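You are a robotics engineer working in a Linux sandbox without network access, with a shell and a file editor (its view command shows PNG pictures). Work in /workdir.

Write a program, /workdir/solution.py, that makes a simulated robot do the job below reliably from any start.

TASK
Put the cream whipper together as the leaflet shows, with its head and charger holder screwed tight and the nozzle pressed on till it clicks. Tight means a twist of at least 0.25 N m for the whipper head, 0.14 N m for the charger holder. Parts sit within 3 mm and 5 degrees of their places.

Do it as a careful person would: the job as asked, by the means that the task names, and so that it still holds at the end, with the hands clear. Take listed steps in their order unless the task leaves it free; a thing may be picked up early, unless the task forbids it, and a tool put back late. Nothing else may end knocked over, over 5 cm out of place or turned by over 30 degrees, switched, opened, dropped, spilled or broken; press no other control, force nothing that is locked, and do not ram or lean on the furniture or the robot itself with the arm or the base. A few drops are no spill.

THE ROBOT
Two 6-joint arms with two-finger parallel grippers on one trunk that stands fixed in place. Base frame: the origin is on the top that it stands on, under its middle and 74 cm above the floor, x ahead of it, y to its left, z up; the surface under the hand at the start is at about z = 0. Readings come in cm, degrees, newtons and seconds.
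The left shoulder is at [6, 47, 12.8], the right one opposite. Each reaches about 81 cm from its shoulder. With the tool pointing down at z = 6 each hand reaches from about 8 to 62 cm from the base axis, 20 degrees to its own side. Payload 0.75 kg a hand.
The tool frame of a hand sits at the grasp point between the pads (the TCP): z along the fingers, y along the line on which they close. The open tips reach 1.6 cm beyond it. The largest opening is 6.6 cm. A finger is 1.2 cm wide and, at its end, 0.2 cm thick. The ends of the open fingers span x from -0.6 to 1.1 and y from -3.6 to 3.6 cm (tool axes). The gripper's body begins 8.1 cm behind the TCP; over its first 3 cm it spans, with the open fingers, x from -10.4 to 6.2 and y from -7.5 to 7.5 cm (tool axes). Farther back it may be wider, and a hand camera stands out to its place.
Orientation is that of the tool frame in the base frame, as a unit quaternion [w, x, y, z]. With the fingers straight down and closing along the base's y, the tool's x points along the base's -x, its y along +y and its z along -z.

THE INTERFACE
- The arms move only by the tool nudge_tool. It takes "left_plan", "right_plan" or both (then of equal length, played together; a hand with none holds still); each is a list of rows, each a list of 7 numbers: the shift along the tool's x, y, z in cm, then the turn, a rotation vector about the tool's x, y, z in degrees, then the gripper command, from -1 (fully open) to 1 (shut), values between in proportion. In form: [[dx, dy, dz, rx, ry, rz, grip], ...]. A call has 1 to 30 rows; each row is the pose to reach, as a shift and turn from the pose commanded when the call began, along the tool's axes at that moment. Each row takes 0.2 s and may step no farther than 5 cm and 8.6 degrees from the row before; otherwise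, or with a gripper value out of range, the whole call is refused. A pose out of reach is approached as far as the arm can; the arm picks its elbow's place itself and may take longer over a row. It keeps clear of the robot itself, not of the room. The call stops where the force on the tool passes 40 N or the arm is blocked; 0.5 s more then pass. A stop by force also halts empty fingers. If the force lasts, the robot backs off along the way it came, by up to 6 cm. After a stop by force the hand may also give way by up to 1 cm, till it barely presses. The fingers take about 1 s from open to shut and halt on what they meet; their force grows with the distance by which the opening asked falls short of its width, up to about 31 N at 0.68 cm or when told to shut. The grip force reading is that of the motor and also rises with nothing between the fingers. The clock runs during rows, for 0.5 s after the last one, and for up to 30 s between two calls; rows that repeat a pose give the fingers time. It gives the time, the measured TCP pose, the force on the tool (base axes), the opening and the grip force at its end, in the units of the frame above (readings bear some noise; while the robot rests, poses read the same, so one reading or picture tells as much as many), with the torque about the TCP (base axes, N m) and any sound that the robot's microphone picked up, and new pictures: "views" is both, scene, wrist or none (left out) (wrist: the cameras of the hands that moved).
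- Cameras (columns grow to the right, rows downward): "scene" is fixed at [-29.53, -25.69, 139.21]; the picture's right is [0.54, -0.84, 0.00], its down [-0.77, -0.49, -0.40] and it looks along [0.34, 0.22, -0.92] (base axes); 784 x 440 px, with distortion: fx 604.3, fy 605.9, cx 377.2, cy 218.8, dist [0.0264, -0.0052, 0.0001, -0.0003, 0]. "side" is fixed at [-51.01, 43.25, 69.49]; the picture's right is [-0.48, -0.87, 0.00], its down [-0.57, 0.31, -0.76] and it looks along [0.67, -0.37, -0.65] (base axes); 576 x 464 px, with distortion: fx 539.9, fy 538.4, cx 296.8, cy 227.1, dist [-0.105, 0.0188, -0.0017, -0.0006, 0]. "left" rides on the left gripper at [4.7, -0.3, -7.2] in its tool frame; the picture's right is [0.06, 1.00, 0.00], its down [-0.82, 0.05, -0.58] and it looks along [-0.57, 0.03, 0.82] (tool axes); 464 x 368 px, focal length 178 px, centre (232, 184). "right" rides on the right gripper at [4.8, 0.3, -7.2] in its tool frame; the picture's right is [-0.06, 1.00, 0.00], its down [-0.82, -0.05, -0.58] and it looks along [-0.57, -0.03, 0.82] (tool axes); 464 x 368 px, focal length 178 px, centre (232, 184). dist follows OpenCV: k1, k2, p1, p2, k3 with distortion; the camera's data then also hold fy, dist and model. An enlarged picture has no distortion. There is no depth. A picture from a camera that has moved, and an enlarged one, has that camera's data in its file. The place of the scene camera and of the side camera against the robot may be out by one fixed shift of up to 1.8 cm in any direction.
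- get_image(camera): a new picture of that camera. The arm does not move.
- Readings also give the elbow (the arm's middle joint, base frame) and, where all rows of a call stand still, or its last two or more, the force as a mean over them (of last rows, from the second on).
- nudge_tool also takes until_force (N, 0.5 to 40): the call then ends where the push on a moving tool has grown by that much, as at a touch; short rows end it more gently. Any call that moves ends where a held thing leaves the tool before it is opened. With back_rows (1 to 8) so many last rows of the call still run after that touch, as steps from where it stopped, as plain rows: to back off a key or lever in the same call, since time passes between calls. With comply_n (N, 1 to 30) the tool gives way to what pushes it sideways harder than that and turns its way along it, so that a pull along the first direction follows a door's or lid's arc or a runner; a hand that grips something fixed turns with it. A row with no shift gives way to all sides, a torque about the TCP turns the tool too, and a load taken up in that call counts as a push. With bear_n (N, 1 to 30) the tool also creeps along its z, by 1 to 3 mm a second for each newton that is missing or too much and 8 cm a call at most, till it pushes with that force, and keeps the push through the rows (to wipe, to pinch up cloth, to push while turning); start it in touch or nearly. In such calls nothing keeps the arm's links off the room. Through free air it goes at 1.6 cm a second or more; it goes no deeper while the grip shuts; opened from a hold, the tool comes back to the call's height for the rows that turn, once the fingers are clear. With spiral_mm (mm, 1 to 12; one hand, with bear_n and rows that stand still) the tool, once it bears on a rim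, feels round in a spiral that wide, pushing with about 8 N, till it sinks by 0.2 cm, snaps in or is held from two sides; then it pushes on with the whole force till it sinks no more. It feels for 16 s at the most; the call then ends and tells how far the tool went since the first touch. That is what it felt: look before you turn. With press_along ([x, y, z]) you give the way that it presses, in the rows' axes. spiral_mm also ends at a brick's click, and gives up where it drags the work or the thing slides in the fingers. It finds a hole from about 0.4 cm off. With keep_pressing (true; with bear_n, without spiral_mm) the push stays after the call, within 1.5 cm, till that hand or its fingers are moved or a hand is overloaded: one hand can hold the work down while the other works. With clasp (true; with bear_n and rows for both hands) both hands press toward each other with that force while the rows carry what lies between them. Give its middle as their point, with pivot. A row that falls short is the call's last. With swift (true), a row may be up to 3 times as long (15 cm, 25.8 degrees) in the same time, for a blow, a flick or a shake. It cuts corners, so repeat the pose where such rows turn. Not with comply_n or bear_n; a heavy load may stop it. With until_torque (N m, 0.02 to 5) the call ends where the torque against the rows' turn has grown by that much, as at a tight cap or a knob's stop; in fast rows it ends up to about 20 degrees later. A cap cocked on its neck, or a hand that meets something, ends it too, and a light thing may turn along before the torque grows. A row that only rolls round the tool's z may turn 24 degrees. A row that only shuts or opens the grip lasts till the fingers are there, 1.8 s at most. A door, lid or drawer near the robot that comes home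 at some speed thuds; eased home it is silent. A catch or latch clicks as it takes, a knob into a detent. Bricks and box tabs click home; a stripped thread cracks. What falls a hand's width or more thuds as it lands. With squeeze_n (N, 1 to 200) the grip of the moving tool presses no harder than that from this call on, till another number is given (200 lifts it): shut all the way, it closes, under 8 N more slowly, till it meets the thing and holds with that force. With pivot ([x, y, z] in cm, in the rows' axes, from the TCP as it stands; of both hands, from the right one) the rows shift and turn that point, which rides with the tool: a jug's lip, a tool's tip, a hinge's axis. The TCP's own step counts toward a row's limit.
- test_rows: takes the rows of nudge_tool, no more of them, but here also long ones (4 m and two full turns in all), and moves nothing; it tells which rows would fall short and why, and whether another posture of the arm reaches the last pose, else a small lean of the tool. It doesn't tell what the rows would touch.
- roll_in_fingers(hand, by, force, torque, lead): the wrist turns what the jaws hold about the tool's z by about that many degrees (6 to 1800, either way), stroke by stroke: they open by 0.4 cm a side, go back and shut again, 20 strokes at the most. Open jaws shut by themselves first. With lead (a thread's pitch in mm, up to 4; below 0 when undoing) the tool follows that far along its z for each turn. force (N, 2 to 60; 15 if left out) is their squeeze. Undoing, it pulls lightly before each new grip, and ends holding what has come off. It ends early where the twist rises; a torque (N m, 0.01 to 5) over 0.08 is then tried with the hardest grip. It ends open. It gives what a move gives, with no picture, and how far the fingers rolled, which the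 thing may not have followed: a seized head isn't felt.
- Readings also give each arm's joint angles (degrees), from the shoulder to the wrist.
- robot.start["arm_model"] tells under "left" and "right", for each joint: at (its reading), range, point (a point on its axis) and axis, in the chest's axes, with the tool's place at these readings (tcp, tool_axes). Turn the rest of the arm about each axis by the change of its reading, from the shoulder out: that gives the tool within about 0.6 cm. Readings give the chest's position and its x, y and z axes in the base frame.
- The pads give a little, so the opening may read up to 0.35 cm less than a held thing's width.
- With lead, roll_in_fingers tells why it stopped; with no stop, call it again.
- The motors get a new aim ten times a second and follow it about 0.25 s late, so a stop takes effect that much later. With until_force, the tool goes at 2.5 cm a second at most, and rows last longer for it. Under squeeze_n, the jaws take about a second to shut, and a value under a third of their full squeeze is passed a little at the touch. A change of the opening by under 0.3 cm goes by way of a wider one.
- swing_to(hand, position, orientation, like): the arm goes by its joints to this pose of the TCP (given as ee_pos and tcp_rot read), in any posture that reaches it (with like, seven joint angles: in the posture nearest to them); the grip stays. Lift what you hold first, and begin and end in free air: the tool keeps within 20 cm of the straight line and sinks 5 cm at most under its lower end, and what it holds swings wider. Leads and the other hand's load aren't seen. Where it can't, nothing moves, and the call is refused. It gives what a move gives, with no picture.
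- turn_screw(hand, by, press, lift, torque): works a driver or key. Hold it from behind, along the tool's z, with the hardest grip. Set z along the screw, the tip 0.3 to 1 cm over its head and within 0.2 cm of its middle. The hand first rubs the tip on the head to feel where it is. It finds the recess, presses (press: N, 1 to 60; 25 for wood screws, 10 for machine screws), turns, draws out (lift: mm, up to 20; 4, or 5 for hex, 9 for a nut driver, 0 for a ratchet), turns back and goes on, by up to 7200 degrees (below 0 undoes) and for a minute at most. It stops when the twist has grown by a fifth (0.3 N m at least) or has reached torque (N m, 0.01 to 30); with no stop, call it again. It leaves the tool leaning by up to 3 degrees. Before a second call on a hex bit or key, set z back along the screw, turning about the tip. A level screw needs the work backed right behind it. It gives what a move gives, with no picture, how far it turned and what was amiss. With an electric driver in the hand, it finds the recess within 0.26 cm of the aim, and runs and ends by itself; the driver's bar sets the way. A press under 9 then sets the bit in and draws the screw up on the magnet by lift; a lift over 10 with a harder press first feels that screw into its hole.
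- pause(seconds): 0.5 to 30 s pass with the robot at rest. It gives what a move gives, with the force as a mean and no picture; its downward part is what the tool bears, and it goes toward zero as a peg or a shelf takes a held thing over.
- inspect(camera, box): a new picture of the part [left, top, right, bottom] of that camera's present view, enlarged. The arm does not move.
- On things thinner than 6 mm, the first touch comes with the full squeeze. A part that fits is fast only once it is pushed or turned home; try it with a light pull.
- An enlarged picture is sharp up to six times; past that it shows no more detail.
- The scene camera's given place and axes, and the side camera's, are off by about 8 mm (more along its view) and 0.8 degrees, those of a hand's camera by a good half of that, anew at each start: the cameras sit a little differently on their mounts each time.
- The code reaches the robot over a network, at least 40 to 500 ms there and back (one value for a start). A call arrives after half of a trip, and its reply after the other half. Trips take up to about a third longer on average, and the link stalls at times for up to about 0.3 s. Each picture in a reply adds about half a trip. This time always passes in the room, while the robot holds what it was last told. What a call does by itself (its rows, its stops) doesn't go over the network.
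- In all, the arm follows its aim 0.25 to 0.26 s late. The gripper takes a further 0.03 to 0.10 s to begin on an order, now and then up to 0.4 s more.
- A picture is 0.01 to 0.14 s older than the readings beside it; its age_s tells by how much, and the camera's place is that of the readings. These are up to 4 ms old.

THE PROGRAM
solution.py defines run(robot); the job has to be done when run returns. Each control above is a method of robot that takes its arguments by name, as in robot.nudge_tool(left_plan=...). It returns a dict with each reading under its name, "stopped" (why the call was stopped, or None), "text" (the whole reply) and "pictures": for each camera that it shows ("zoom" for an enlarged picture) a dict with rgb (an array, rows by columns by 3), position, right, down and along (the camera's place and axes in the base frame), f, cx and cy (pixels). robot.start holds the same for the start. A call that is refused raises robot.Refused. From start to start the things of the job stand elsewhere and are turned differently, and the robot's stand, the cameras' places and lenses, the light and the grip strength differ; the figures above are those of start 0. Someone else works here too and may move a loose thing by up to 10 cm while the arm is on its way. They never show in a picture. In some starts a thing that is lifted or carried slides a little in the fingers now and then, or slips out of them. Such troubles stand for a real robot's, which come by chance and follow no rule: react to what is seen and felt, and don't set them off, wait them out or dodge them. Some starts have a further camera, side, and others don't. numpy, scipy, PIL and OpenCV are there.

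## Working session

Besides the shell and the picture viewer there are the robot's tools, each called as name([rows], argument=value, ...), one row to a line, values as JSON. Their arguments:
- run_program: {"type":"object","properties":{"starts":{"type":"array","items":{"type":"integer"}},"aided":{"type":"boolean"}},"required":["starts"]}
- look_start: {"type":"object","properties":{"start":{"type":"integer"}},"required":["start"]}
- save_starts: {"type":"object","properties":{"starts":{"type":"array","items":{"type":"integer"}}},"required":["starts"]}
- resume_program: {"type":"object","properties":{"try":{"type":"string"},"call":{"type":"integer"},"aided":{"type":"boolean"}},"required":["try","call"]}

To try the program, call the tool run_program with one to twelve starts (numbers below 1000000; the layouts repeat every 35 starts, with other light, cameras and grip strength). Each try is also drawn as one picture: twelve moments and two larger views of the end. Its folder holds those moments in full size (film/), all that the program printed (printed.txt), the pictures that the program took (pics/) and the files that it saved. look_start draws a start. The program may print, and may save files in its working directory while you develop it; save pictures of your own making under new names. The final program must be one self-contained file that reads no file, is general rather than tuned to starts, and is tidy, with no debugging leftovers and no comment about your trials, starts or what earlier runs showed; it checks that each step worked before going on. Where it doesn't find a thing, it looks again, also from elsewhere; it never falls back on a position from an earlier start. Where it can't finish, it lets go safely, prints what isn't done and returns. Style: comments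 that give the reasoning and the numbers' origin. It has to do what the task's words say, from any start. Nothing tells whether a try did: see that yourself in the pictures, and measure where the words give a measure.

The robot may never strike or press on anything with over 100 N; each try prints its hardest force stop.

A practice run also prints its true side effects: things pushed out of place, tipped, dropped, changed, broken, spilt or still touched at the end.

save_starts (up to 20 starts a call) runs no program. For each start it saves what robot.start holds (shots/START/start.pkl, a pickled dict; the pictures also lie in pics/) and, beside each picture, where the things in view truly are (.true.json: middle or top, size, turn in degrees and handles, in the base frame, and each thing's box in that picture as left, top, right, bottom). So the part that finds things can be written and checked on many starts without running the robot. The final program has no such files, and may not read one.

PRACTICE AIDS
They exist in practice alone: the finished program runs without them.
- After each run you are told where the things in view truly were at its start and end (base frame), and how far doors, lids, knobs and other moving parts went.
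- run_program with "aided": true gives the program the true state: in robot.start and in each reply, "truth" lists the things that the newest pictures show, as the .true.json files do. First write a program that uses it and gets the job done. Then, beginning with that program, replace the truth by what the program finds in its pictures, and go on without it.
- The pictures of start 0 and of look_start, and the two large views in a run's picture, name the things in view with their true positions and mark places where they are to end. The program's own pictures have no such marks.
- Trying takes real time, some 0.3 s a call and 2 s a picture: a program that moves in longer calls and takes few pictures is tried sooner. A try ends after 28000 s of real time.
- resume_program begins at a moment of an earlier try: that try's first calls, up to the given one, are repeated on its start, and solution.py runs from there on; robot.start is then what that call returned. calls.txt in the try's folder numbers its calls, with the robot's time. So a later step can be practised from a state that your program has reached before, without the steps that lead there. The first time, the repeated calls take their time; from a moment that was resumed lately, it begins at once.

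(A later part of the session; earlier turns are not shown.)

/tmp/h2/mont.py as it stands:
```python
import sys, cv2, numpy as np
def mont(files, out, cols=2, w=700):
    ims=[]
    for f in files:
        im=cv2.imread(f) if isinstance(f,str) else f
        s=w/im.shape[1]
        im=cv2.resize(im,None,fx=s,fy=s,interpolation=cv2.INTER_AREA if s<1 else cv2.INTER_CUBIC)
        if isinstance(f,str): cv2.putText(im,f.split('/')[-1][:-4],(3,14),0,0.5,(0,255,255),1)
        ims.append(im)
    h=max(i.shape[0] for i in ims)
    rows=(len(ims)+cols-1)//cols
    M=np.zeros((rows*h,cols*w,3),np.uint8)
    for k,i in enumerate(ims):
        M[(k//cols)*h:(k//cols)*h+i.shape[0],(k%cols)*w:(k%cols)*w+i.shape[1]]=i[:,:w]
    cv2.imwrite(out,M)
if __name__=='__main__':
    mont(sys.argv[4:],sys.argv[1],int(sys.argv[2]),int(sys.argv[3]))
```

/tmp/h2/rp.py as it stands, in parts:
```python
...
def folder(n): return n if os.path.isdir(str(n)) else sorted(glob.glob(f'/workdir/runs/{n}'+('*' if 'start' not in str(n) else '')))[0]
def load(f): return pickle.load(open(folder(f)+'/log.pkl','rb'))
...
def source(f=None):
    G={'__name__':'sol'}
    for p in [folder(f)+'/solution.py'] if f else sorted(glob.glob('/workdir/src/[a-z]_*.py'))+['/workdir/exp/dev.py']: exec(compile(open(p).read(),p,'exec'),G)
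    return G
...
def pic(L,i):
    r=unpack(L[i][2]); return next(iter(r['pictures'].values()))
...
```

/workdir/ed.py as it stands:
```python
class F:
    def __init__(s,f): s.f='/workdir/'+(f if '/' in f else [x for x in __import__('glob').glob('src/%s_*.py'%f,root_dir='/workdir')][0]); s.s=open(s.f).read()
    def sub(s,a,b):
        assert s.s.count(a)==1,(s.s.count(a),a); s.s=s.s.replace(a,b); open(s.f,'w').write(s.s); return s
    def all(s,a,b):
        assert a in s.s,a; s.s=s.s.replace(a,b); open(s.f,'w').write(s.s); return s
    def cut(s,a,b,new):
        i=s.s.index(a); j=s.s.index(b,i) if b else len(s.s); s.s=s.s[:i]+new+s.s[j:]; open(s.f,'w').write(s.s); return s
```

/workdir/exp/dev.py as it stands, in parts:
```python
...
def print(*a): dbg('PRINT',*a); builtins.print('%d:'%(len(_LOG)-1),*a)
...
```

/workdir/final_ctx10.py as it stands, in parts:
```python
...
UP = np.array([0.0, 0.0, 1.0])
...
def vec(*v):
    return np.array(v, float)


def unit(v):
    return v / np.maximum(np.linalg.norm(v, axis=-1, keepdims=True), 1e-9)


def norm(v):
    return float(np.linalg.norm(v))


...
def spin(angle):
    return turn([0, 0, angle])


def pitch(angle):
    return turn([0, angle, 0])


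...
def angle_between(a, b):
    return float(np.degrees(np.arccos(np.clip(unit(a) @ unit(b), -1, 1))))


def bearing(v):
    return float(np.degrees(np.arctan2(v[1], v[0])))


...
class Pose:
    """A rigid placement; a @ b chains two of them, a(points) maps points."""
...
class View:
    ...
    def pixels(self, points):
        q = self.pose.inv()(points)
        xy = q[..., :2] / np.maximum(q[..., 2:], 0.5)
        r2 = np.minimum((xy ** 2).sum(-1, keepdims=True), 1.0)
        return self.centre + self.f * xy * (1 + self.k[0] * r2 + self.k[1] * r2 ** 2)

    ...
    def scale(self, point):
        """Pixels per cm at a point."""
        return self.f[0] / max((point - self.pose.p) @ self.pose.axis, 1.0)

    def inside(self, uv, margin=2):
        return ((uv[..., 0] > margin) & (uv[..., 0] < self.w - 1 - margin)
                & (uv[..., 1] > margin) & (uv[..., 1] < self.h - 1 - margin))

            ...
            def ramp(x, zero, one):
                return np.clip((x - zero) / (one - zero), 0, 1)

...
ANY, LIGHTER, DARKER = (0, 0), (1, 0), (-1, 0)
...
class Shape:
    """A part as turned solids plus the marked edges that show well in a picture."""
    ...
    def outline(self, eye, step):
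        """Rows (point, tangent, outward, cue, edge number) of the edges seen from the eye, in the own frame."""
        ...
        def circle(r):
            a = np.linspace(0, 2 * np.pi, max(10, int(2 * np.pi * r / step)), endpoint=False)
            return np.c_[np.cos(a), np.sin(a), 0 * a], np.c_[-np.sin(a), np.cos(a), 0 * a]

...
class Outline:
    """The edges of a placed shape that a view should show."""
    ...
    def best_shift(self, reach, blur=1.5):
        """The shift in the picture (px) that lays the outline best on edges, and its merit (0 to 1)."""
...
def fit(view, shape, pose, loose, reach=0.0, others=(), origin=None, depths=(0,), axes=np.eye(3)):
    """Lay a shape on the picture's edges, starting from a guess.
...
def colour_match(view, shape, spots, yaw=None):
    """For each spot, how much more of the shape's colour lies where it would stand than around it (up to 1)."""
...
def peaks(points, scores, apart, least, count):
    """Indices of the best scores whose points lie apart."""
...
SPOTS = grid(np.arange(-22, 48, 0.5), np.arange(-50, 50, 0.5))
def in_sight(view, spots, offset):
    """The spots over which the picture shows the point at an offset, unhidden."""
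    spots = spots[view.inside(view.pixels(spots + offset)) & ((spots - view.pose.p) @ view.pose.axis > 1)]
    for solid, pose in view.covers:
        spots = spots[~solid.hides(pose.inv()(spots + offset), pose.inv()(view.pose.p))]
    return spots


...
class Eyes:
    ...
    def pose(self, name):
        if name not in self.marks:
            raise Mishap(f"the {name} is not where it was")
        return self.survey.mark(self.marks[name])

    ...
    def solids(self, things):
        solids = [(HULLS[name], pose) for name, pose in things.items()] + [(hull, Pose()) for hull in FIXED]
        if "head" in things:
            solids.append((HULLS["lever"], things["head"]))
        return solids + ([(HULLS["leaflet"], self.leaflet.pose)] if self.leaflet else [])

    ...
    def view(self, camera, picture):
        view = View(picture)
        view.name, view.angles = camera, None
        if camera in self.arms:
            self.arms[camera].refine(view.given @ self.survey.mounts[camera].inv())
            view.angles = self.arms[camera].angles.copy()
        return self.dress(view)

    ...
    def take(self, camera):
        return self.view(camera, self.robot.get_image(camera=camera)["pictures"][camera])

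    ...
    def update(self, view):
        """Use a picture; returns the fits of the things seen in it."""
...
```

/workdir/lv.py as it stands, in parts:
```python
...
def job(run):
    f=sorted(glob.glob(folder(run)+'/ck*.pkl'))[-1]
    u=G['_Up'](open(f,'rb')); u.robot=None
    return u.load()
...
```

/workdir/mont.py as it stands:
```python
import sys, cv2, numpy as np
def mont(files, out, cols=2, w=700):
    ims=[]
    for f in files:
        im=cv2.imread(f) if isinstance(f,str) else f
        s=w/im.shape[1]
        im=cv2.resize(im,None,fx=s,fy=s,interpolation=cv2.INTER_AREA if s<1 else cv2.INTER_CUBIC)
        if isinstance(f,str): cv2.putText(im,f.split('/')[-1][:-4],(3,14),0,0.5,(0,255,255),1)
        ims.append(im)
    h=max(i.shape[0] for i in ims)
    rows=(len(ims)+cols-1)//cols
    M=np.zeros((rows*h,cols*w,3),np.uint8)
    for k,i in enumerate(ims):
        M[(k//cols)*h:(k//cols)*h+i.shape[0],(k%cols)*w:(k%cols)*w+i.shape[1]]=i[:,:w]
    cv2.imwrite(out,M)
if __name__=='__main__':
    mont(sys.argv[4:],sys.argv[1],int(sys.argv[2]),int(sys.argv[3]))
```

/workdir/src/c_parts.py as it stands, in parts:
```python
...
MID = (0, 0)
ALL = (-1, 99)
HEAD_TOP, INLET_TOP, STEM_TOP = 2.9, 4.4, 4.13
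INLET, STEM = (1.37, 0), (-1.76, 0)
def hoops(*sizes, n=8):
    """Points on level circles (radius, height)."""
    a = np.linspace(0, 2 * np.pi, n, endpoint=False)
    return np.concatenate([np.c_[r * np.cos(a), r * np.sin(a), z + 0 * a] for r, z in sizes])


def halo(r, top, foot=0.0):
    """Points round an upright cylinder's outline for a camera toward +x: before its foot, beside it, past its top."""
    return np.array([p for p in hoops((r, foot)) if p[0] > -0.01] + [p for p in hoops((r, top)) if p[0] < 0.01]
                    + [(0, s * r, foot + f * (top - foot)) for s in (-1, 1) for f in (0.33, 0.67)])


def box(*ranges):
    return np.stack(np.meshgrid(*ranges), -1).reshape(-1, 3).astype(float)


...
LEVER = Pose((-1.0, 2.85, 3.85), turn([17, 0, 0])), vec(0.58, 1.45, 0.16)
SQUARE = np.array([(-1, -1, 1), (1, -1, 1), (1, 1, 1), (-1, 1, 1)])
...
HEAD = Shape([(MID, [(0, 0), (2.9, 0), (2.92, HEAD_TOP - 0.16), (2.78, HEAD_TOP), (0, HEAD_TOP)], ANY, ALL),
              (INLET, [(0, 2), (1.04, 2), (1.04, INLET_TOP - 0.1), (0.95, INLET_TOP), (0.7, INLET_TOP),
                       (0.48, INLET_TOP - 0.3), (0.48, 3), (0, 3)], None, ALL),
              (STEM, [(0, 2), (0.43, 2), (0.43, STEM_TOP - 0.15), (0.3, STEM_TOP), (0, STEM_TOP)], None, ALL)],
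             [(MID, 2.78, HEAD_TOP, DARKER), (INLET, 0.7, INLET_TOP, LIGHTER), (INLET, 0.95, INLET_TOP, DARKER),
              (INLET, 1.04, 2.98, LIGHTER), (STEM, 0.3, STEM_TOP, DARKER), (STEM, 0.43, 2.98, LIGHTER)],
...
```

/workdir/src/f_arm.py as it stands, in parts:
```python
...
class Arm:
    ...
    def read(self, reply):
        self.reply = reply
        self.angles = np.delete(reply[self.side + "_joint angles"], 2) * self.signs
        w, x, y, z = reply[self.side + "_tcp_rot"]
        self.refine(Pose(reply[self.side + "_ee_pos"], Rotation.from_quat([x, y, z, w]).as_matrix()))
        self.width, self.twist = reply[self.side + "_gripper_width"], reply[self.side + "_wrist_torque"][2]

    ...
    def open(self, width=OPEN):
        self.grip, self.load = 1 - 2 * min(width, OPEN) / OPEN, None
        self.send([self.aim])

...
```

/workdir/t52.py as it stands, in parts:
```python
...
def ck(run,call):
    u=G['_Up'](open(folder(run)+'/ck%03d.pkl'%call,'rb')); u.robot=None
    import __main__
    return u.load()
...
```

```bash
cd /workdir; cat > hv.py <<'E'
# views with a fallen head or bottle
from rp import *
import io,time
G=source(); N=G['_N']; globals().update({k:v for k,v in G.items() if not k.startswith('__') and k not in('print','run','load','line')})
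def job(run,ck=None):
    f=sorted(glob.glob(folder(run)+'/ck*.pkl'))[-1] if ck is None else folder(run)+'/ck%03d.pkl'%ck
    u=G['_Up'](open(f,'rb')); u.robot=None
    return u.load(),int(f[-7:-4])
def views(run,ck=None,upto=10**9):
    J,i0=job(run,ck); L=load(run); E=J.eyes; last=None
    for i,(n,k,r) in enumerate(L[:upto]):
        if 'time' in r: last=r
        if i>i0 and n in('get_image','inspect'):
            for a in J.arms.values(): a.read(last); a.load=None
            yield i,k['camera']+('Z' if n=='inspect' else ''),E,E.view(k['camera'],pic(L,i)),{N[t['name']]:t for t in r['truth'] if t['name'] in N}
def tile(v,c,label,half=6,size=260,items=()):
    u=v.pixels(c).astype(int)
    if not v.inside(u,5) or (c-v.pose.p)@v.pose.axis<2: return
    k=int(half*v.scale(c)); im=cv2.resize(np.pad(v.rgb[...,::-1],((k,k),(k,k),(0,0)))[u[1]:u[1]+2*k,u[0]:u[0]+2*k],(size,size),interpolation=cv2.INTER_CUBIC)
    im=np.clip(im*1.2,0,255).astype('u1')
    for f in items:
        for p in (f.outline.uv-u+k+.5)*size/(2*k)-.5: cv2.circle(im,tuple(np.int32(p*16)),12,(0,255,0),-1,cv2.LINE_AA,4)
    cv2.putText(im,label,(3,16),0,.5,(0,255,255),2); return im
E
cat > t65.py <<'E'
from hv import *
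ims=[]
for run,ck,up in (('036_start74',None,999),('036_start85',None,999),('036_start89',None,999),('035_start52',118,190)):
    n=0
    for i,cam,E,v,T in views(run,ck,up):
        if 'head' in T:
            c=vec(*T['head']['centre'])
            if v.scale(c)<5 and n: continue
            im=tile(v,c,'%s %d %s %.0f'%(run[-2:],i,cam,v.scale(c)),5,220)
            if im is not None and n<7: ims.append(im); n+=1
    ims+=[np.zeros((220,220,3),'u1')]*(7-n)
mont(ims,'v/m.png',7,220)
E
python3 t65.py
```

```text
(no output)
```

View /workdir/v/m.png

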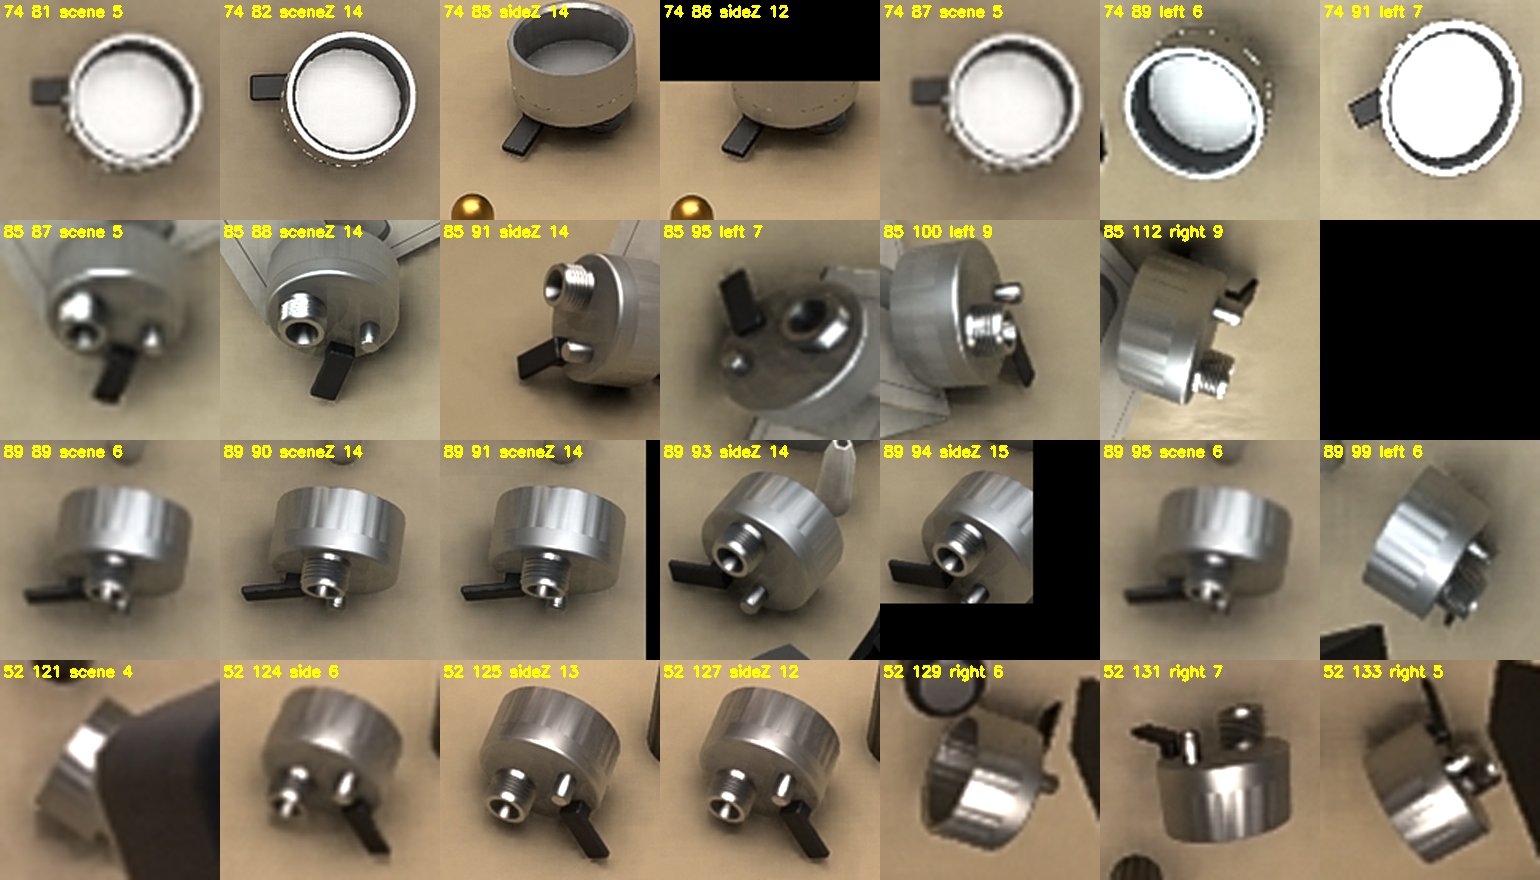

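```bash
cd /workdir; cat > t66.py <<'E'
from hv import *
ims=[]
for s in (74,79,84,85,89):
    n=0
    for i,cam,E,v,T in views('036_start%d'%s):
        if 'bottle' in T:
            c=vec(*T['bottle']['centre'])
            if v.scale(c)<5 and n: continue
            im=tile(v,c,'%s %d %s %.0f'%(s,i,cam,v.scale(c)),10,200)
            if im is not None and n<8: ims.append(im); n+=1
    ims+=[np.zeros((200,200,3),'u1')]*(8-n)
mont(ims,'v/m.png',8,200)
E
python3 t66.py; sed -n 1,136p src/e_survey.py
```

```text
# ---------------------------------------------------------------- calibration

class Survey:
    """One least-squares estimate of the arms' joint offsets, all cameras' mounts and the places of standing things.

    The readings are some degrees off, but constant joint offsets explain nearly all of that. Things of known shape
    that rest on the table serve as landmarks: every sighting of one improves the whole estimate.
    """

    def __init__(self):
        self.index, self.mounts, self.attitudes, self.sightings = {}, {}, {}, []
        self.x, self.cov = np.zeros(0), np.zeros((0, 0))
        self.old, self.pull = np.zeros((0, 0)), np.zeros(0)  # the priors and older sightings say: old @ x = pull

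    def declare(self, key, value, sigma):
        self.index[key] = np.arange(len(self.x), len(self.x) + len(value))
        variance = np.square(sigma)
        self.x, self.cov = np.r_[self.x, value], block_diag(self.cov, np.diag(variance))
        self.old, self.pull = block_diag(self.old, np.diag(1 / variance)), np.r_[self.pull, value / variance]

    def __getitem__(self, key):
        return self.x[self.index[key]]

    def add_camera(self, name, mount):
        """mount: the given pose, of a hand camera in its tool's frame. The sigmas are the stated errors."""
        self.mounts[name] = mount
        if name in SHOULDER:
            self.declare(name, np.zeros(6), [0.5, 0.35, 0.6] + [0.4] * 3)
            self.declare((name, "joints"), np.zeros(6), [1.2, 1.2, 1.5, 2.5, 2.5, 2.0])
            self.declare((name, "foot"), np.zeros(3), [0.3, 0.3, 0.1])
        else:
            self.declare(name, np.zeros(6), [1.2] * 3 + [0.6] * 3)

    def add_mark(self, pose, spread, rise):
        """A new landmark (x, y, z, turn about z); spread and rise are how far its place and its height are in doubt."""
        key = len(self.index)
        self.declare(key, vec(*pose.p, 0), [spread, spread, rise, 20])
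        self.attitudes[key] = pose.R
        return key

    def mark(self, key):
        return Pose(self[key][:3], spin(self[key][3]) @ self.attitudes[key])

    def mount(self, name):
        return self.mounts[name].moved(self[name][:3], self[name][3:])

    def tool(self, side, angles):
        """Where the tool truly is at these joint readings."""
        return links(side, angles + self[side, "joints"])[2].moved(self[side, "foot"])

    def angles(self, side, tool, like):
        """The joint readings at which the tool is truly at this pose, or None."""
        a = joints(side, tool.moved(-self[side, "foot"]), like)
        return None if a is None else a - self[side, "joints"]

    def camera(self, name, angles=None):
        return self.mount(name) if angles is None else self.tool(name, angles) @ self.mount(name)

    def _drift(self, name, angles, point, key):
        """How a landmark moves against a camera (shift at the point, turn) per unit of each unknown."""
        J = np.zeros((6, len(self.x)))

        def hinge(columns, origins, axes):
            J[:, columns] = -np.r_[np.radians(np.cross(axes, point - origins)).T, axes.T]

        frame = np.eye(3) if angles is None else self.tool(name, angles).R
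        J[:3, self.index[name][:3]] = -frame
        hinge(self.index[name][3:], self.camera(name, angles).p, frame.T)
        if angles is not None and key != "fingers":
            hinge(self.index[name, "joints"], *hinges(name, angles + self[name, "joints"]))
            J[:3, self.index[name, "foot"]] = -np.eye(3)
        if key not in ("fingers", None):
            J[:3, self.index[key][:3]] = np.eye(3)
            hinge(self.index[key][3:], self.mark(key).p, -UP[None])
        return J

    def doubt(self, view, point, key=None):
        """Standard deviation (cm across the line of sight) of where a view should show a landmark's point."""
        J = self._drift(view.name, view.angles, point, key)[:3]
        J = view.pose.R[:, :2].T @ J
        return float(np.sqrt(np.linalg.eigvalsh(J @ self.cov @ J.T)[-1]))

    @staticmethod
    def _sighting(found, key):
        view = found.view
        S, b = found.evidence()
        return view.name, view.angles, key, found.shape, view.pose.inv() @ found.pose, S @ block_diag(view.pose.R, view.pose.R), b

    def _residual(self, name, angles, key, shape, seen, S, b):
        camera = self.camera(name, angles)
        seen = camera @ seen
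        expected = self.tool(name, angles) if key == "fingers" else self.mark(key)
        turned = turn_of(between(seen.axis, expected.axis) if shape.round else expected.R @ seen.R.T)
        S = S @ block_diag(camera.R.T, camera.R.T)
        J = self._drift(name, angles, seen(shape.middle), key)
        if shape.round:
            J[3:] -= np.outer(seen.axis, seen.axis @ J[3:])
        return S @ np.r_[expected(shape.middle) - seen(shape.middle), turned] - b, S @ J

    def absorb(self, fits):
        """Take in one picture's fits (by landmark, or "fingers"); returns the keys of those that disagree with the rest."""
        sightings = {key: self._sighting(found, key) for key, found in fits.items()}
        rows = {key: self._residual(*sighting) for key, sighting in sightings.items()}

        def misfit(without=None):
            kept = [row for key, row in rows.items() if key != without]
            if not kept:
                return 0.0
            r, J = (np.concatenate(part) for part in zip(*kept))
            return r @ np.linalg.solve(np.eye(len(r)) + J @ self.cov @ J.T, r)

        while rows:
            worst = min(rows, key=misfit)
            if misfit() - misfit(worst) < 7 ** 2:  # seven standard deviations
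                break
            del rows[worst]
        self.sightings += [sightings[key] for key in rows]
        for n in range(3 if rows else 0):
            self._improve(settled=n > 0, retire=max(0, len(self.sightings) - 30) if n == 2 else 0)
        return [key for key in fits if key not in rows]

    def _improve(self, settled, retire):
        """One Gauss-Newton step. Sightings that fit badly lose weight; the oldest are kept only as linear terms."""
        H, g = self.old.copy(), self.pull.copy()
        for i, sighting in enumerate(self.sightings, 1):
            r, J = self._residual(*sighting)
            w = 1 / (1 + r @ r / 16) if settled else 1 / np.sqrt(1 + r @ r / 400)
            H += w * J.T @ J
            g += w * J.T @ (J @ self.x - r)
            if i == retire:
                self.old, self.pull = H.copy(), g.copy()
        del self.sightings[:retire]
        self.cov = np.linalg.inv(H)
        self.x = np.linalg.solve(H, g)
```

View /workdir/v/m.png

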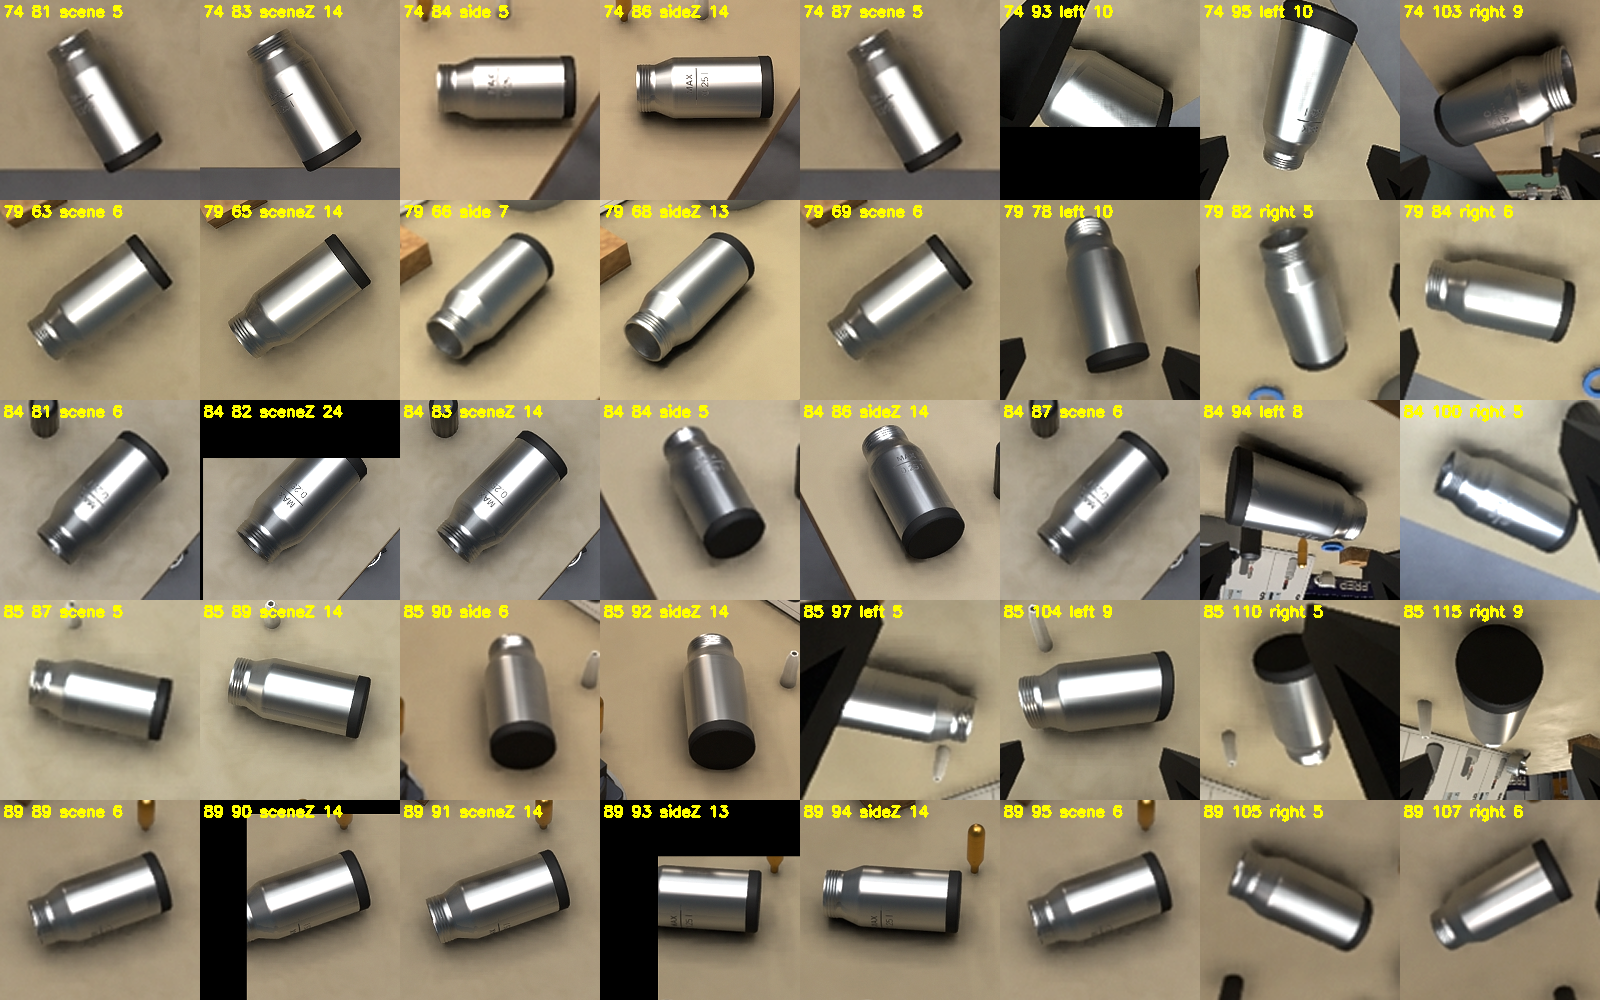

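```bash
cd /workdir; cat > t67.py <<'E'
from hv import *
pts=np.r_[hoops((2.9,0),(2.92,2.74),(2.78,2.9),n=180),hoops((1.04,4.3),(.95,4.4),n=60)+(*INLET,0),hoops((.43,3.98),(.3,4.13),n=30)+(*STEM,0),LEVER[0](box((-1,1),(-1,1),(-1,1))*LEVER[1])]
rng=np.random.default_rng(0)
for com in ((.1,.05,1.9),(.15,.1,2.2),(0,0,1.6)):
    res={}
    for k in range(300):
        d=unit(rng.normal(size=3)); h=lambda d:((pts-com)@d.T).max(0)
        for s in np.geomspace(.04,.001,12):
            for it in range(100):
                c=unit(d+s*unit(rng.normal(size=(60,3)))); hh=h(c)
                if hh.min()>=h(d)-1e-9: break
                d=c[hh.argmin()]
        t=angle_between(-d,UP); key=(int(round(t/4)*4),int(round(bearing(d)/12)*12) if t>5 else 0)
        res.setdefault(key,[]).append((t,bearing(d),(pts@d).max()))
    print(com); [print('  ',len(v),np.mean(v,0)) for k,v in sorted(res.items())]
E
python3 t67.py
```

```text
(0.1, 0.05, 1.9)
   83 [ 0.01 15.35  0.  ]
   1 [ 70.02 125.82   2.73]
   2 [  89.58 -167.01    2.9 ]
   3 [  89.58 -156.34    2.9 ]
   2 [  89.58 -127.83    2.9 ]
   1 [  89.58 -119.01    2.9 ]
   2 [  89.58 -112.19    2.9 ]
   3 [ 89.58 -97.05   2.9 ]
   2 [ 89.58 -84.67   2.9 ]
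   2 [ 89.58 -74.98   2.9 ]
   3 [ 89.58 -57.38   2.9 ]
   1 [ 89.58 -44.82   2.9 ]
   1 [ 89.58 -34.27   2.9 ]
   4 [ 89.58 -23.4    2.9 ]
   11 [ 89.58 -11.19   2.9 ]
   12 [89.58  0.8   2.9 ]
   5 [89.58 12.11  2.9 ]
   6 [89.58 24.01  2.9 ]
   18 [89.58 37.35  2.9 ]
   8 [89.58 43.76  2.9 ]
   28 [ 89.58 160.34   2.9 ]
   3 [ 89.58 167.85   2.9 ]
   2 [ 89.58 176.62   2.9 ]
   20 [116.11  35.52   3.83]
   7 [120.73 175.33   3.91]
   37 [ 146.84 -109.85    3.95]
   33 [ 172.82 -153.06    4.33]
(0.15, 0.1, 2.2)
   67 [0.   6.83 0.  ]
   1 [  89.58 -165.18    2.9 ]
   1 [  89.58 -157.1     2.9 ]
   1 [89.58 -6.82  2.9 ]
   9 [89.58 14.31  2.9 ]
   38 [89.58 25.7   2.9 ]
   36 [89.58 37.77  2.9 ]
   7 [89.58 45.19  2.9 ]
   31 [ 89.58 160.34   2.9 ]
   20 [116.11  35.52   3.83]
   9 [120.73 175.32   3.91]
   42 [ 146.84 -109.85    3.95]
   38 [ 172.82 -153.05    4.33]
(0, 0, 1.6)
   81 [0.01 9.94 0.  ]
   1 [72.11 84.95  2.76]
   4 [  89.58 -176.49    2.9 ]
   2 [  89.58 -171.      2.9 ]
   6 [  89.58 -158.01    2.9 ]
   2 [  89.58 -139.98    2.9 ]
   8 [  89.58 -132.76    2.9 ]
   5 [  89.58 -118.19    2.9 ]
   3 [  89.58 -108.35    2.9 ]
   7 [ 89.58 -95.31   2.9 ]
   2 [ 89.58 -81.97   2.9 ]
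   2 [ 89.58 -72.01   2.9 ]
   3 [ 89.58 -58.35   2.9 ]
   5 [ 89.58 -48.6    2.9 ]
   4 [ 89.58 -35.5    2.9 ]
   5 [ 89.58 -23.4    2.9 ]
   4 [ 89.58 -12.01   2.9 ]
   9 [89.58  0.58  2.9 ]
   3 [89.58  9.65  2.9 ]
   7 [89.58 21.85  2.9 ]
   6 [89.58 36.62  2.9 ]
   25 [89.58 45.74  2.9 ]
   8 [ 89.58 160.99   2.9 ]
   14 [ 89.58 165.57   2.9 ]
   2 [ 89.58 178.     2.9 ]
   6 [116.11  35.53   3.83]
   10 [120.73 175.33   3.91]
   38 [ 146.84 -109.85    3.95]
   28 [ 172.81 -153.04    4.33]
```

```bash
cd /workdir; python3 - <<'E'
from ed import F
b=F('b')
b.sub('''            self._tints = dict(blue=blue, gold=ramp(warm, 0.3, 0.8), dark=dark * ramp(warm, 0.4, 0.2),
                               wood=ramp(warm, 0.1, 0.3), steel=ramp(light, -0.27, -0.42) * ramp(warm, 0.4, 0.2) * (1 - blue),
                               pale=ramp(warm, -0.01, -0.14) * (1 - dark) * (1 - blue),
                               paper=''','''            steel = ramp(light, -0.27, -0.42) * ramp(warm, 0.4, 0.2) * (1 - blue)
            pale = ramp(warm, -0.01, -0.14) * (1 - dark) * (1 - blue)
            self._tints = dict(blue=blue, gold=ramp(warm, 0.3, 0.8), dark=dark * ramp(warm, 0.4, 0.2),
                               wood=ramp(warm, 0.1, 0.3), steel=steel, pale=pale, metal=np.minimum(steel + pale, 1),
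                               paper=''')
E
cat > t68.py <<'E'
from hv import *
import vs
TH=Shape([(MID,[(2.55,0),*HEAD.solids[0][1][1:],(0,2),(2.55,2),(2.55,0)],ANY,ALL),*[(c[:2],p,ANY,(HEAD_TOP+.2,99)) for c,p,_,_ in HEAD.solids[1:]]],
         [(MID,2.55,0,ANY),(MID,2.85,HEAD_TOP,ANY),(INLET,.5,INLET_TOP-.3,LIGHTER)],HEAD.lines,HEAD.blocks,("metal",hoops((.8,2.7),(1.8,2.7)),halo(4.3,4.5)))
CORN=np.r_[hoops((2.9,0),(2.9,2.8),n=24),hoops((1,4.4))+(*INLET,0),[(*STEM,STEM_TOP)],LEVER[0](SQUARE*LEVER[1])]
ATT=((0,0),(90,47),(90,160),(116,36),(121,175),(147,-110),(173,-153))
def rest(spot,R): 
    p=spot-R@TH.middle; return Pose((*p[:2],-(CORN@R[2]).min()),R)
def tumbled(view,spots,others=(),count=2):
    spots=in_sight(view,spots[colour_match(view,TH,spots)>.2],TH.middle); match=colour_match(view,TH,spots); fits=[]
    for i in peaks(spots,match,3,.5*match.max(initial=0),count):
        reach=1.1*view.scale(spots[i])
        def merit(pose):
            o=Outline(view,TH,pose,others,spacing=view.scale(spots[i])/3)
            return o.best_shift(reach,max(.8,reach/7))[1] if len(o)>8 else 0
        per=[]
        for t,g in ATT:
            ps=sorted([rest(spots[i],spin(b)@pitch(t)@spin(-g)) for b in range(0,360,15)],key=merit)[-2:]
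            per.append(max([fit(view,TH,p,[1,1,.1,2,2,8],reach,others) for p in ps],key=lambda f:f.merit))
        f=max(per,key=lambda f:f.merit); f.match=match[i]; f.per=[x.merit for x in per]; fits.append(f)
    return fits
if __name__=='__main__':
  ims=[]
  for run,ck,up in (('036_start74',None,999),('036_start85',None,999),('036_start89',None,999),('035_start52',118,150),('036_start71',None,999)):
    for i,cam,E,v,T in views(run,ck,up):
        if 'head' in T:
            c=vec(*T['head']['centre'])
            if not v.inside(v.pixels(c),10) or (c-v.pose.p)@v.pose.axis<2: continue
            t0=time.time(); sp=SPOTS[np.linalg.norm(SPOTS[:,:2]-c[:2],axis=1)<4]; fs=tumbled(v,sp,count=1)
            for f in fs:
                print(run[-2:],i,cam,'%.0f'%v.scale(c),'match %.2f merit %.2f shown %.2f'%(f.match,f.merit,f.shown),np.array(f.per),'tilt %.0f/%d'%(angle_between(f.pose.axis,UP),T['head']['tilt']),'b %.0f'%bearing(f.pose.axis),f.pose((0,.65,2.2))-c,'%.1fs'%(time.time()-t0))
                im=tile(v,c,'%s %d %.2f'%(run[-2:],i,f.merit),5,200,[f])
                if im is not None: ims.append(im)
            if not fs: print(run[-2:],i,cam,'%.0f'%v.scale(c),'none')
  mont(ims[:48],'v/m.png',8,200)
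E
timeout 560 python3 t68.py
```

```text
74 81 scene 5 match 0.98 merit 0.69 shown 0.96 [0.43 0.26 0.3  0.45 0.43 0.51 0.69] tilt 173/175 b 160 [-1.1   1.37  0.01] 3.0s
74 82 sceneZ 14 match 1.00 merit 0.52 shown 0.99 [0.45 0.2  0.27 0.29 0.32 0.3  0.52] tilt 177/175 b 39 [-0.17  0.06 -0.03] 4.1s
74 84 side 4 match 1.00 merit 0.51 shown 0.99 [0.43 0.37 0.35 0.41 0.45 0.35 0.51] tilt 171/175 b -38 [-0.32  1.85 -0.03] 2.8s
74 85 sideZ 14 match 1.00 merit 0.56 shown 0.99 [0.24 0.36 0.38 0.32 0.29 0.3  0.56] tilt 174/175 b -12 [-0.31  1.99 -0.07] 5.0s
74 86 sideZ 12 match 1.00 merit 0.24 shown 0.78 [0.11 0.07 0.21 0.19 0.24 0.23 0.21] tilt 123/175 b -49 [ 0.65 -1.47  0.56] 3.5s
74 87 scene 5 match 0.99 merit 0.50 shown 0.95 [0.43 0.26 0.3  0.42 0.43 0.5  0.48] tilt 145/175 b -66 [-0.5   0.07  0.23] 2.7s
74 89 left 6 match 0.86 merit 0.60 shown 1.00 [0.48 0.44 0.3  0.35 0.36 0.29 0.6 ] tilt 173/175 b -90 [-0.62  0.05  0.11] 3.1s
74 91 left 7 match 0.91 merit 0.76 shown 1.00 [0.53 0.31 0.32 0.5  0.35 0.48 0.76] tilt 176/175 b -75 [-0.96  0.39 -0.11] 3.4s
74 93 left 9 match 0.97 merit 0.57 shown 0.98 [0.4  0.35 0.34 0.33 0.34 0.36 0.57] tilt 176/175 b 140 [-0.55  1.32 -0.07] 3.7s
74 99 right 3 match 0.98 merit 0.58 shown 0.99 [0.43 0.37 0.37 0.32 0.33 0.35 0.58] tilt 171/175 b -58 [-0.66 -0.54 -0.02] 2.4s
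74 101 right 5 none
74 103 right 5 match 0.66 merit 0.41 shown 0.61 [0.29 0.19 0.41 0.25 0.27 0.37 0.36] tilt 89/175 b -179 [ 0.52 -0.4   0.57] 3.1s
85 87 scene 5 match 0.84 merit 0.26 shown 0.95 [0.2  0.24 0.22 0.26 0.23 0.2  0.23] tilt 113/68 b -47 [-0.16 -0.22 -0.37] 2.6s
85 88 sceneZ 14 match 0.85 merit 0.21 shown 0.88 [0.21 0.15 0.16 0.21 0.2  0.17 0.2 ] tilt 1/68 b -138 [-0.38  0.43 -0.7 ] 3.8s
85 90 side 5 match 0.65 merit 0.27 shown 0.98 [0.23 0.24 0.24 0.22 0.27 0.21 0.26] tilt 119/68 b -161 [-1.17 -2.27 -0.13] 2.9s
85 91 sideZ 14 none
85 93 scene 5 match 0.84 merit 0.31 shown 0.95 [0.2  0.25 0.23 0.31 0.23 0.21 0.22] tilt 111/68 b -36 [-0.2  -0.19 -0.38] 3.0s
85 95 left 7 match 0.74 merit 0.37 shown 0.94 [0.37 0.33 0.31 0.26 0.26 0.27 0.24] tilt 6/68 b -149 [ 0.42 -0.54 -0.72] 3.0s
85 97 left 5 none
85 100 left 9 match 0.49 merit 0.27 shown 0.99 [0.15 0.19 0.2  0.27 0.25 0.23 0.27] tilt 117/68 b -165 [ 1.35 -1.57 -0.38] 3.4s
85 108 right 3 match 0.52 merit 0.36 shown 0.94 [0.3  0.35 0.34 0.29 0.3  0.35 0.36] tilt 175/68 b 151 [-0.   -3.14 -0.81] 2.3s
85 110 right 4 none
85 112 right 9 match 0.55 merit 0.22 shown 0.95 [0.2  0.22 0.21 0.22 0.18 0.18 0.2 ] tilt 93/68 b -107 [ 0.52 -3.39 -0.5 ] 3.5s
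85 115 right 3 match 0.44 merit 0.30 shown 1.00 [0.24 0.2  0.19 0.21 0.24 0.3  0.26] tilt 148/68 b 116 [ 0.61 -0.66 -0.54] 2.0s
89 89 scene 6 match 0.98 merit 0.42 shown 0.97 [0.24 0.38 0.42 0.2  0.23 0.26 0.22] tilt 90/90 b 26 [ 0.48 -0.26 -0.01] 2.7s
89 90 sceneZ 14 match 1.00 merit 0.45 shown 0.95 [0.12 0.36 0.45 0.16 0.12 0.23 0.12] tilt 89/90 b 26 [ 0.49 -0.27 -0.02] 3.5s
89 91 sceneZ 14 match 0.95 merit 0.46 shown 0.95 [0.15 0.35 0.46 0.15 0.14 0.22 0.12] tilt 89/90 b 27 [ 0.48 -0.28 -0.02] 3.5s
89 92 side 4 match 0.83 merit 0.44 shown 0.87 [0.25 0.4  0.44 0.37 0.37 0.29 0.23] tilt 93/90 b 25 [ 0.62 -0.6  -0.03] 2.3s
89 93 sideZ 14 match 0.87 merit 0.54 shown 0.89 [0.2  0.45 0.54 0.27 0.26 0.25 0.17] tilt 90/90 b 27 [ 0.75 -0.55  0.01] 3.5s
89 94 sideZ 15 match 0.65 merit 0.36 shown 0.55 [0.21 0.36 0.32 0.17 0.2  0.28 0.14] tilt 87/90 b -152 [ 1.79  0.18 -0.28] 3.3s
89 95 scene 6 match 0.97 merit 0.38 shown 0.96 [0.22 0.38 0.22 0.19 0.24 0.26 0.22] tilt 89/90 b 28 [ 0.05  0.7  -0.28] 2.7s
89 97 left 5 match 0.92 merit 0.48 shown 0.97 [0.22 0.3  0.48 0.33 0.31 0.27 0.34] tilt 92/90 b 25 [ 0.36 -0.18 -0.05] 2.9s
89 99 left 6 match 0.98 merit 0.44 shown 0.86 [0.19 0.35 0.44 0.27 0.24 0.18 0.17] tilt 89/90 b 28 [ 0.47 -0.14 -0.03] 3.2s
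89 101 left 9 match 0.80 merit 0.32 shown 1.00 [0.18 0.29 0.28 0.32 0.31 0.27 0.22] tilt 117/90 b -68 [ 0.72  1.78 -0.09] 3.6s
89 105 right 4 match 0.99 merit 0.52 shown 0.95 [0.3  0.4  0.52 0.28 0.29 0.31 0.36] tilt 90/90 b 26 [ 0.46 -0.11 -0.03] 2.4s
89 107 right 5 none
89 109 right 9 match 0.91 merit 0.43 shown 0.95 [0.18 0.22 0.43 0.22 0.15 0.17 0.12] tilt 90/90 b 26 [ 0.48 -0.31 -0.15] 3.7s
89 112 right 4 match 0.84 merit 0.45 shown 0.57 [0.37 0.45 0.4  0.25 0.22 0.29 0.33] tilt 90/90 b 40 [ 1.   -1.49 -0.31] 2.9s
52 121 scene 4 match 0.21 merit 0.31 shown 0.25 [0.17 0.08 0.31 0.2  0.29 0.14 0.16] tilt 91/90 b 50 [0.83 1.72 0.3 ] 3.5s
52 124 side 6 match 0.98 merit 0.48 shown 0.98 [0.34 0.48 0.38 0.33 0.33 0.34 0.29] tilt 91/90 b -143 [-0.04 -0.18  0.  ] 3.8s
52 125 sideZ 13 match 1.00 merit 0.44 shown 0.97 [0.13 0.44 0.35 0.18 0.13 0.09 0.22] tilt 91/90 b -146 [-0.05 -0.15 -0.04] 4.6s
52 127 sideZ 12 match 1.00 merit 0.45 shown 0.98 [0.13 0.45 0.35 0.19 0.12 0.1  0.21] tilt 91/90 b -146 [-0.05 -0.14 -0.03] 3.9s
52 129 right 6 match 0.78 merit 0.58 shown 0.97 [0.3  0.58 0.54 0.26 0.25 0.24 0.22] tilt 90/90 b -143 [-0.03 -0.16 -0.05] 3.0s
52 131 right 7 match 0.70 merit 0.48 shown 0.99 [0.26 0.46 0.48 0.29 0.35 0.3  0.28] tilt 90/90 b 36 [1.26 0.62 0.27] 3.7s
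52 133 right 5 match 0.66 merit 0.48 shown 0.93 [0.31 0.48 0.45 0.23 0.25 0.26 0.29] tilt 93/90 b -145 [ 0.04 -0.09 -0.03] 3.2s
52 137 right 8 match 0.77 merit 0.53 shown 1.00 [0.14 0.53 0.33 0.29 0.16 0.21 0.13] tilt 90/90 b 36 [0.6  1.42 0.01] 3.3s
52 140 right 6 match 0.98 merit 0.54 shown 0.96 [0.2  0.54 0.47 0.32 0.32 0.32 0.27] tilt 91/90 b -144 [-0.1   0.05 -0.01] 3.1s
52 142 right 8 match 0.87 merit 0.59 shown 0.98 [0.21 0.59 0.49 0.27 0.19 0.26 0.24] tilt 91/90 b -144 [-0.17  0.02  0.02] 3.2s
52 147 left 6 match 0.70 merit 0.37 shown 0.61 [0.34 0.37 0.35 0.36 0.29 0.29 0.25] tilt 93/90 b -152 [-0.26  0.42  0.02] 3.5s
52 149 left 4 match 0.57 merit 0.70 shown 0.56 [0.43 0.7  0.61 0.48 0.46 0.34 0.39] tilt 90/90 b -146 [-0.1  -0.25 -0.01] 2.7s
71 78 scene 5 match 0.92 merit 0.60 shown 0.87 [0.6  0.26 0.28 0.43 0.43 0.32 0.47] tilt 3/0 b -145 [-0.03  0.14 -0.04] 3.5s
71 79 sceneZ 14 match 0.96 merit 0.59 shown 0.87 [0.59 0.2  0.21 0.29 0.31 0.31 0.43] tilt 1/0 b -171 [-0.12  0.09 -0.11] 4.3s
71 81 side 5 match 0.95 merit 0.60 shown 0.96 [0.6  0.46 0.43 0.47 0.44 0.36 0.58] tilt 1/0 b -116 [-3.11  0.92  0.01] 3.2s
71 82 sideZ 14 match 0.99 merit 0.58 shown 0.95 [0.58 0.47 0.45 0.44 0.37 0.31 0.55] tilt 1/0 b -129 [-3.08  0.92  0.05] 4.5s
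71 84 scene 5 match 0.93 merit 0.60 shown 0.87 [0.6  0.25 0.28 0.43 0.44 0.33 0.47] tilt 3/0 b -141 [-0.03  0.15 -0.04] 2.9s
71 87 left 4 match 0.95 merit 0.61 shown 0.96 [0.61 0.36 0.37 0.37 0.39 0.36 0.49] tilt 1/0 b 103 [-0.06  0.19 -0.05] 2.6s
71 89 left 5 none
71 92 left 9 match 0.41 merit 0.19 shown 0.93 [0.15 0.07 0.09 0.19 0.16 0.14 0.1 ] tilt 115/0 b 110 [ 1.46 -2.92  0.34] 3.9s
71 100 right 5 match 0.88 merit 0.56 shown 0.88 [0.56 0.45 0.42 0.37 0.33 0.37 0.36] tilt 1/0 b -98 [-0.13 -0.02 -0.02] 3.0s
71 102 right 5 match 0.94 merit 0.56 shown 0.96 [0.56 0.26 0.32 0.3  0.28 0.28 0.43] tilt 1/0 b -144 [-0.09  0.16 -0.02] 3.1s
71 105 right 9 match 0.92 merit 0.53 shown 0.94 [0.53 0.29 0.26 0.23 0.27 0.28 0.35] tilt 1/0 b -115 [-0.19  0.04 -0.37] 3.7s
```

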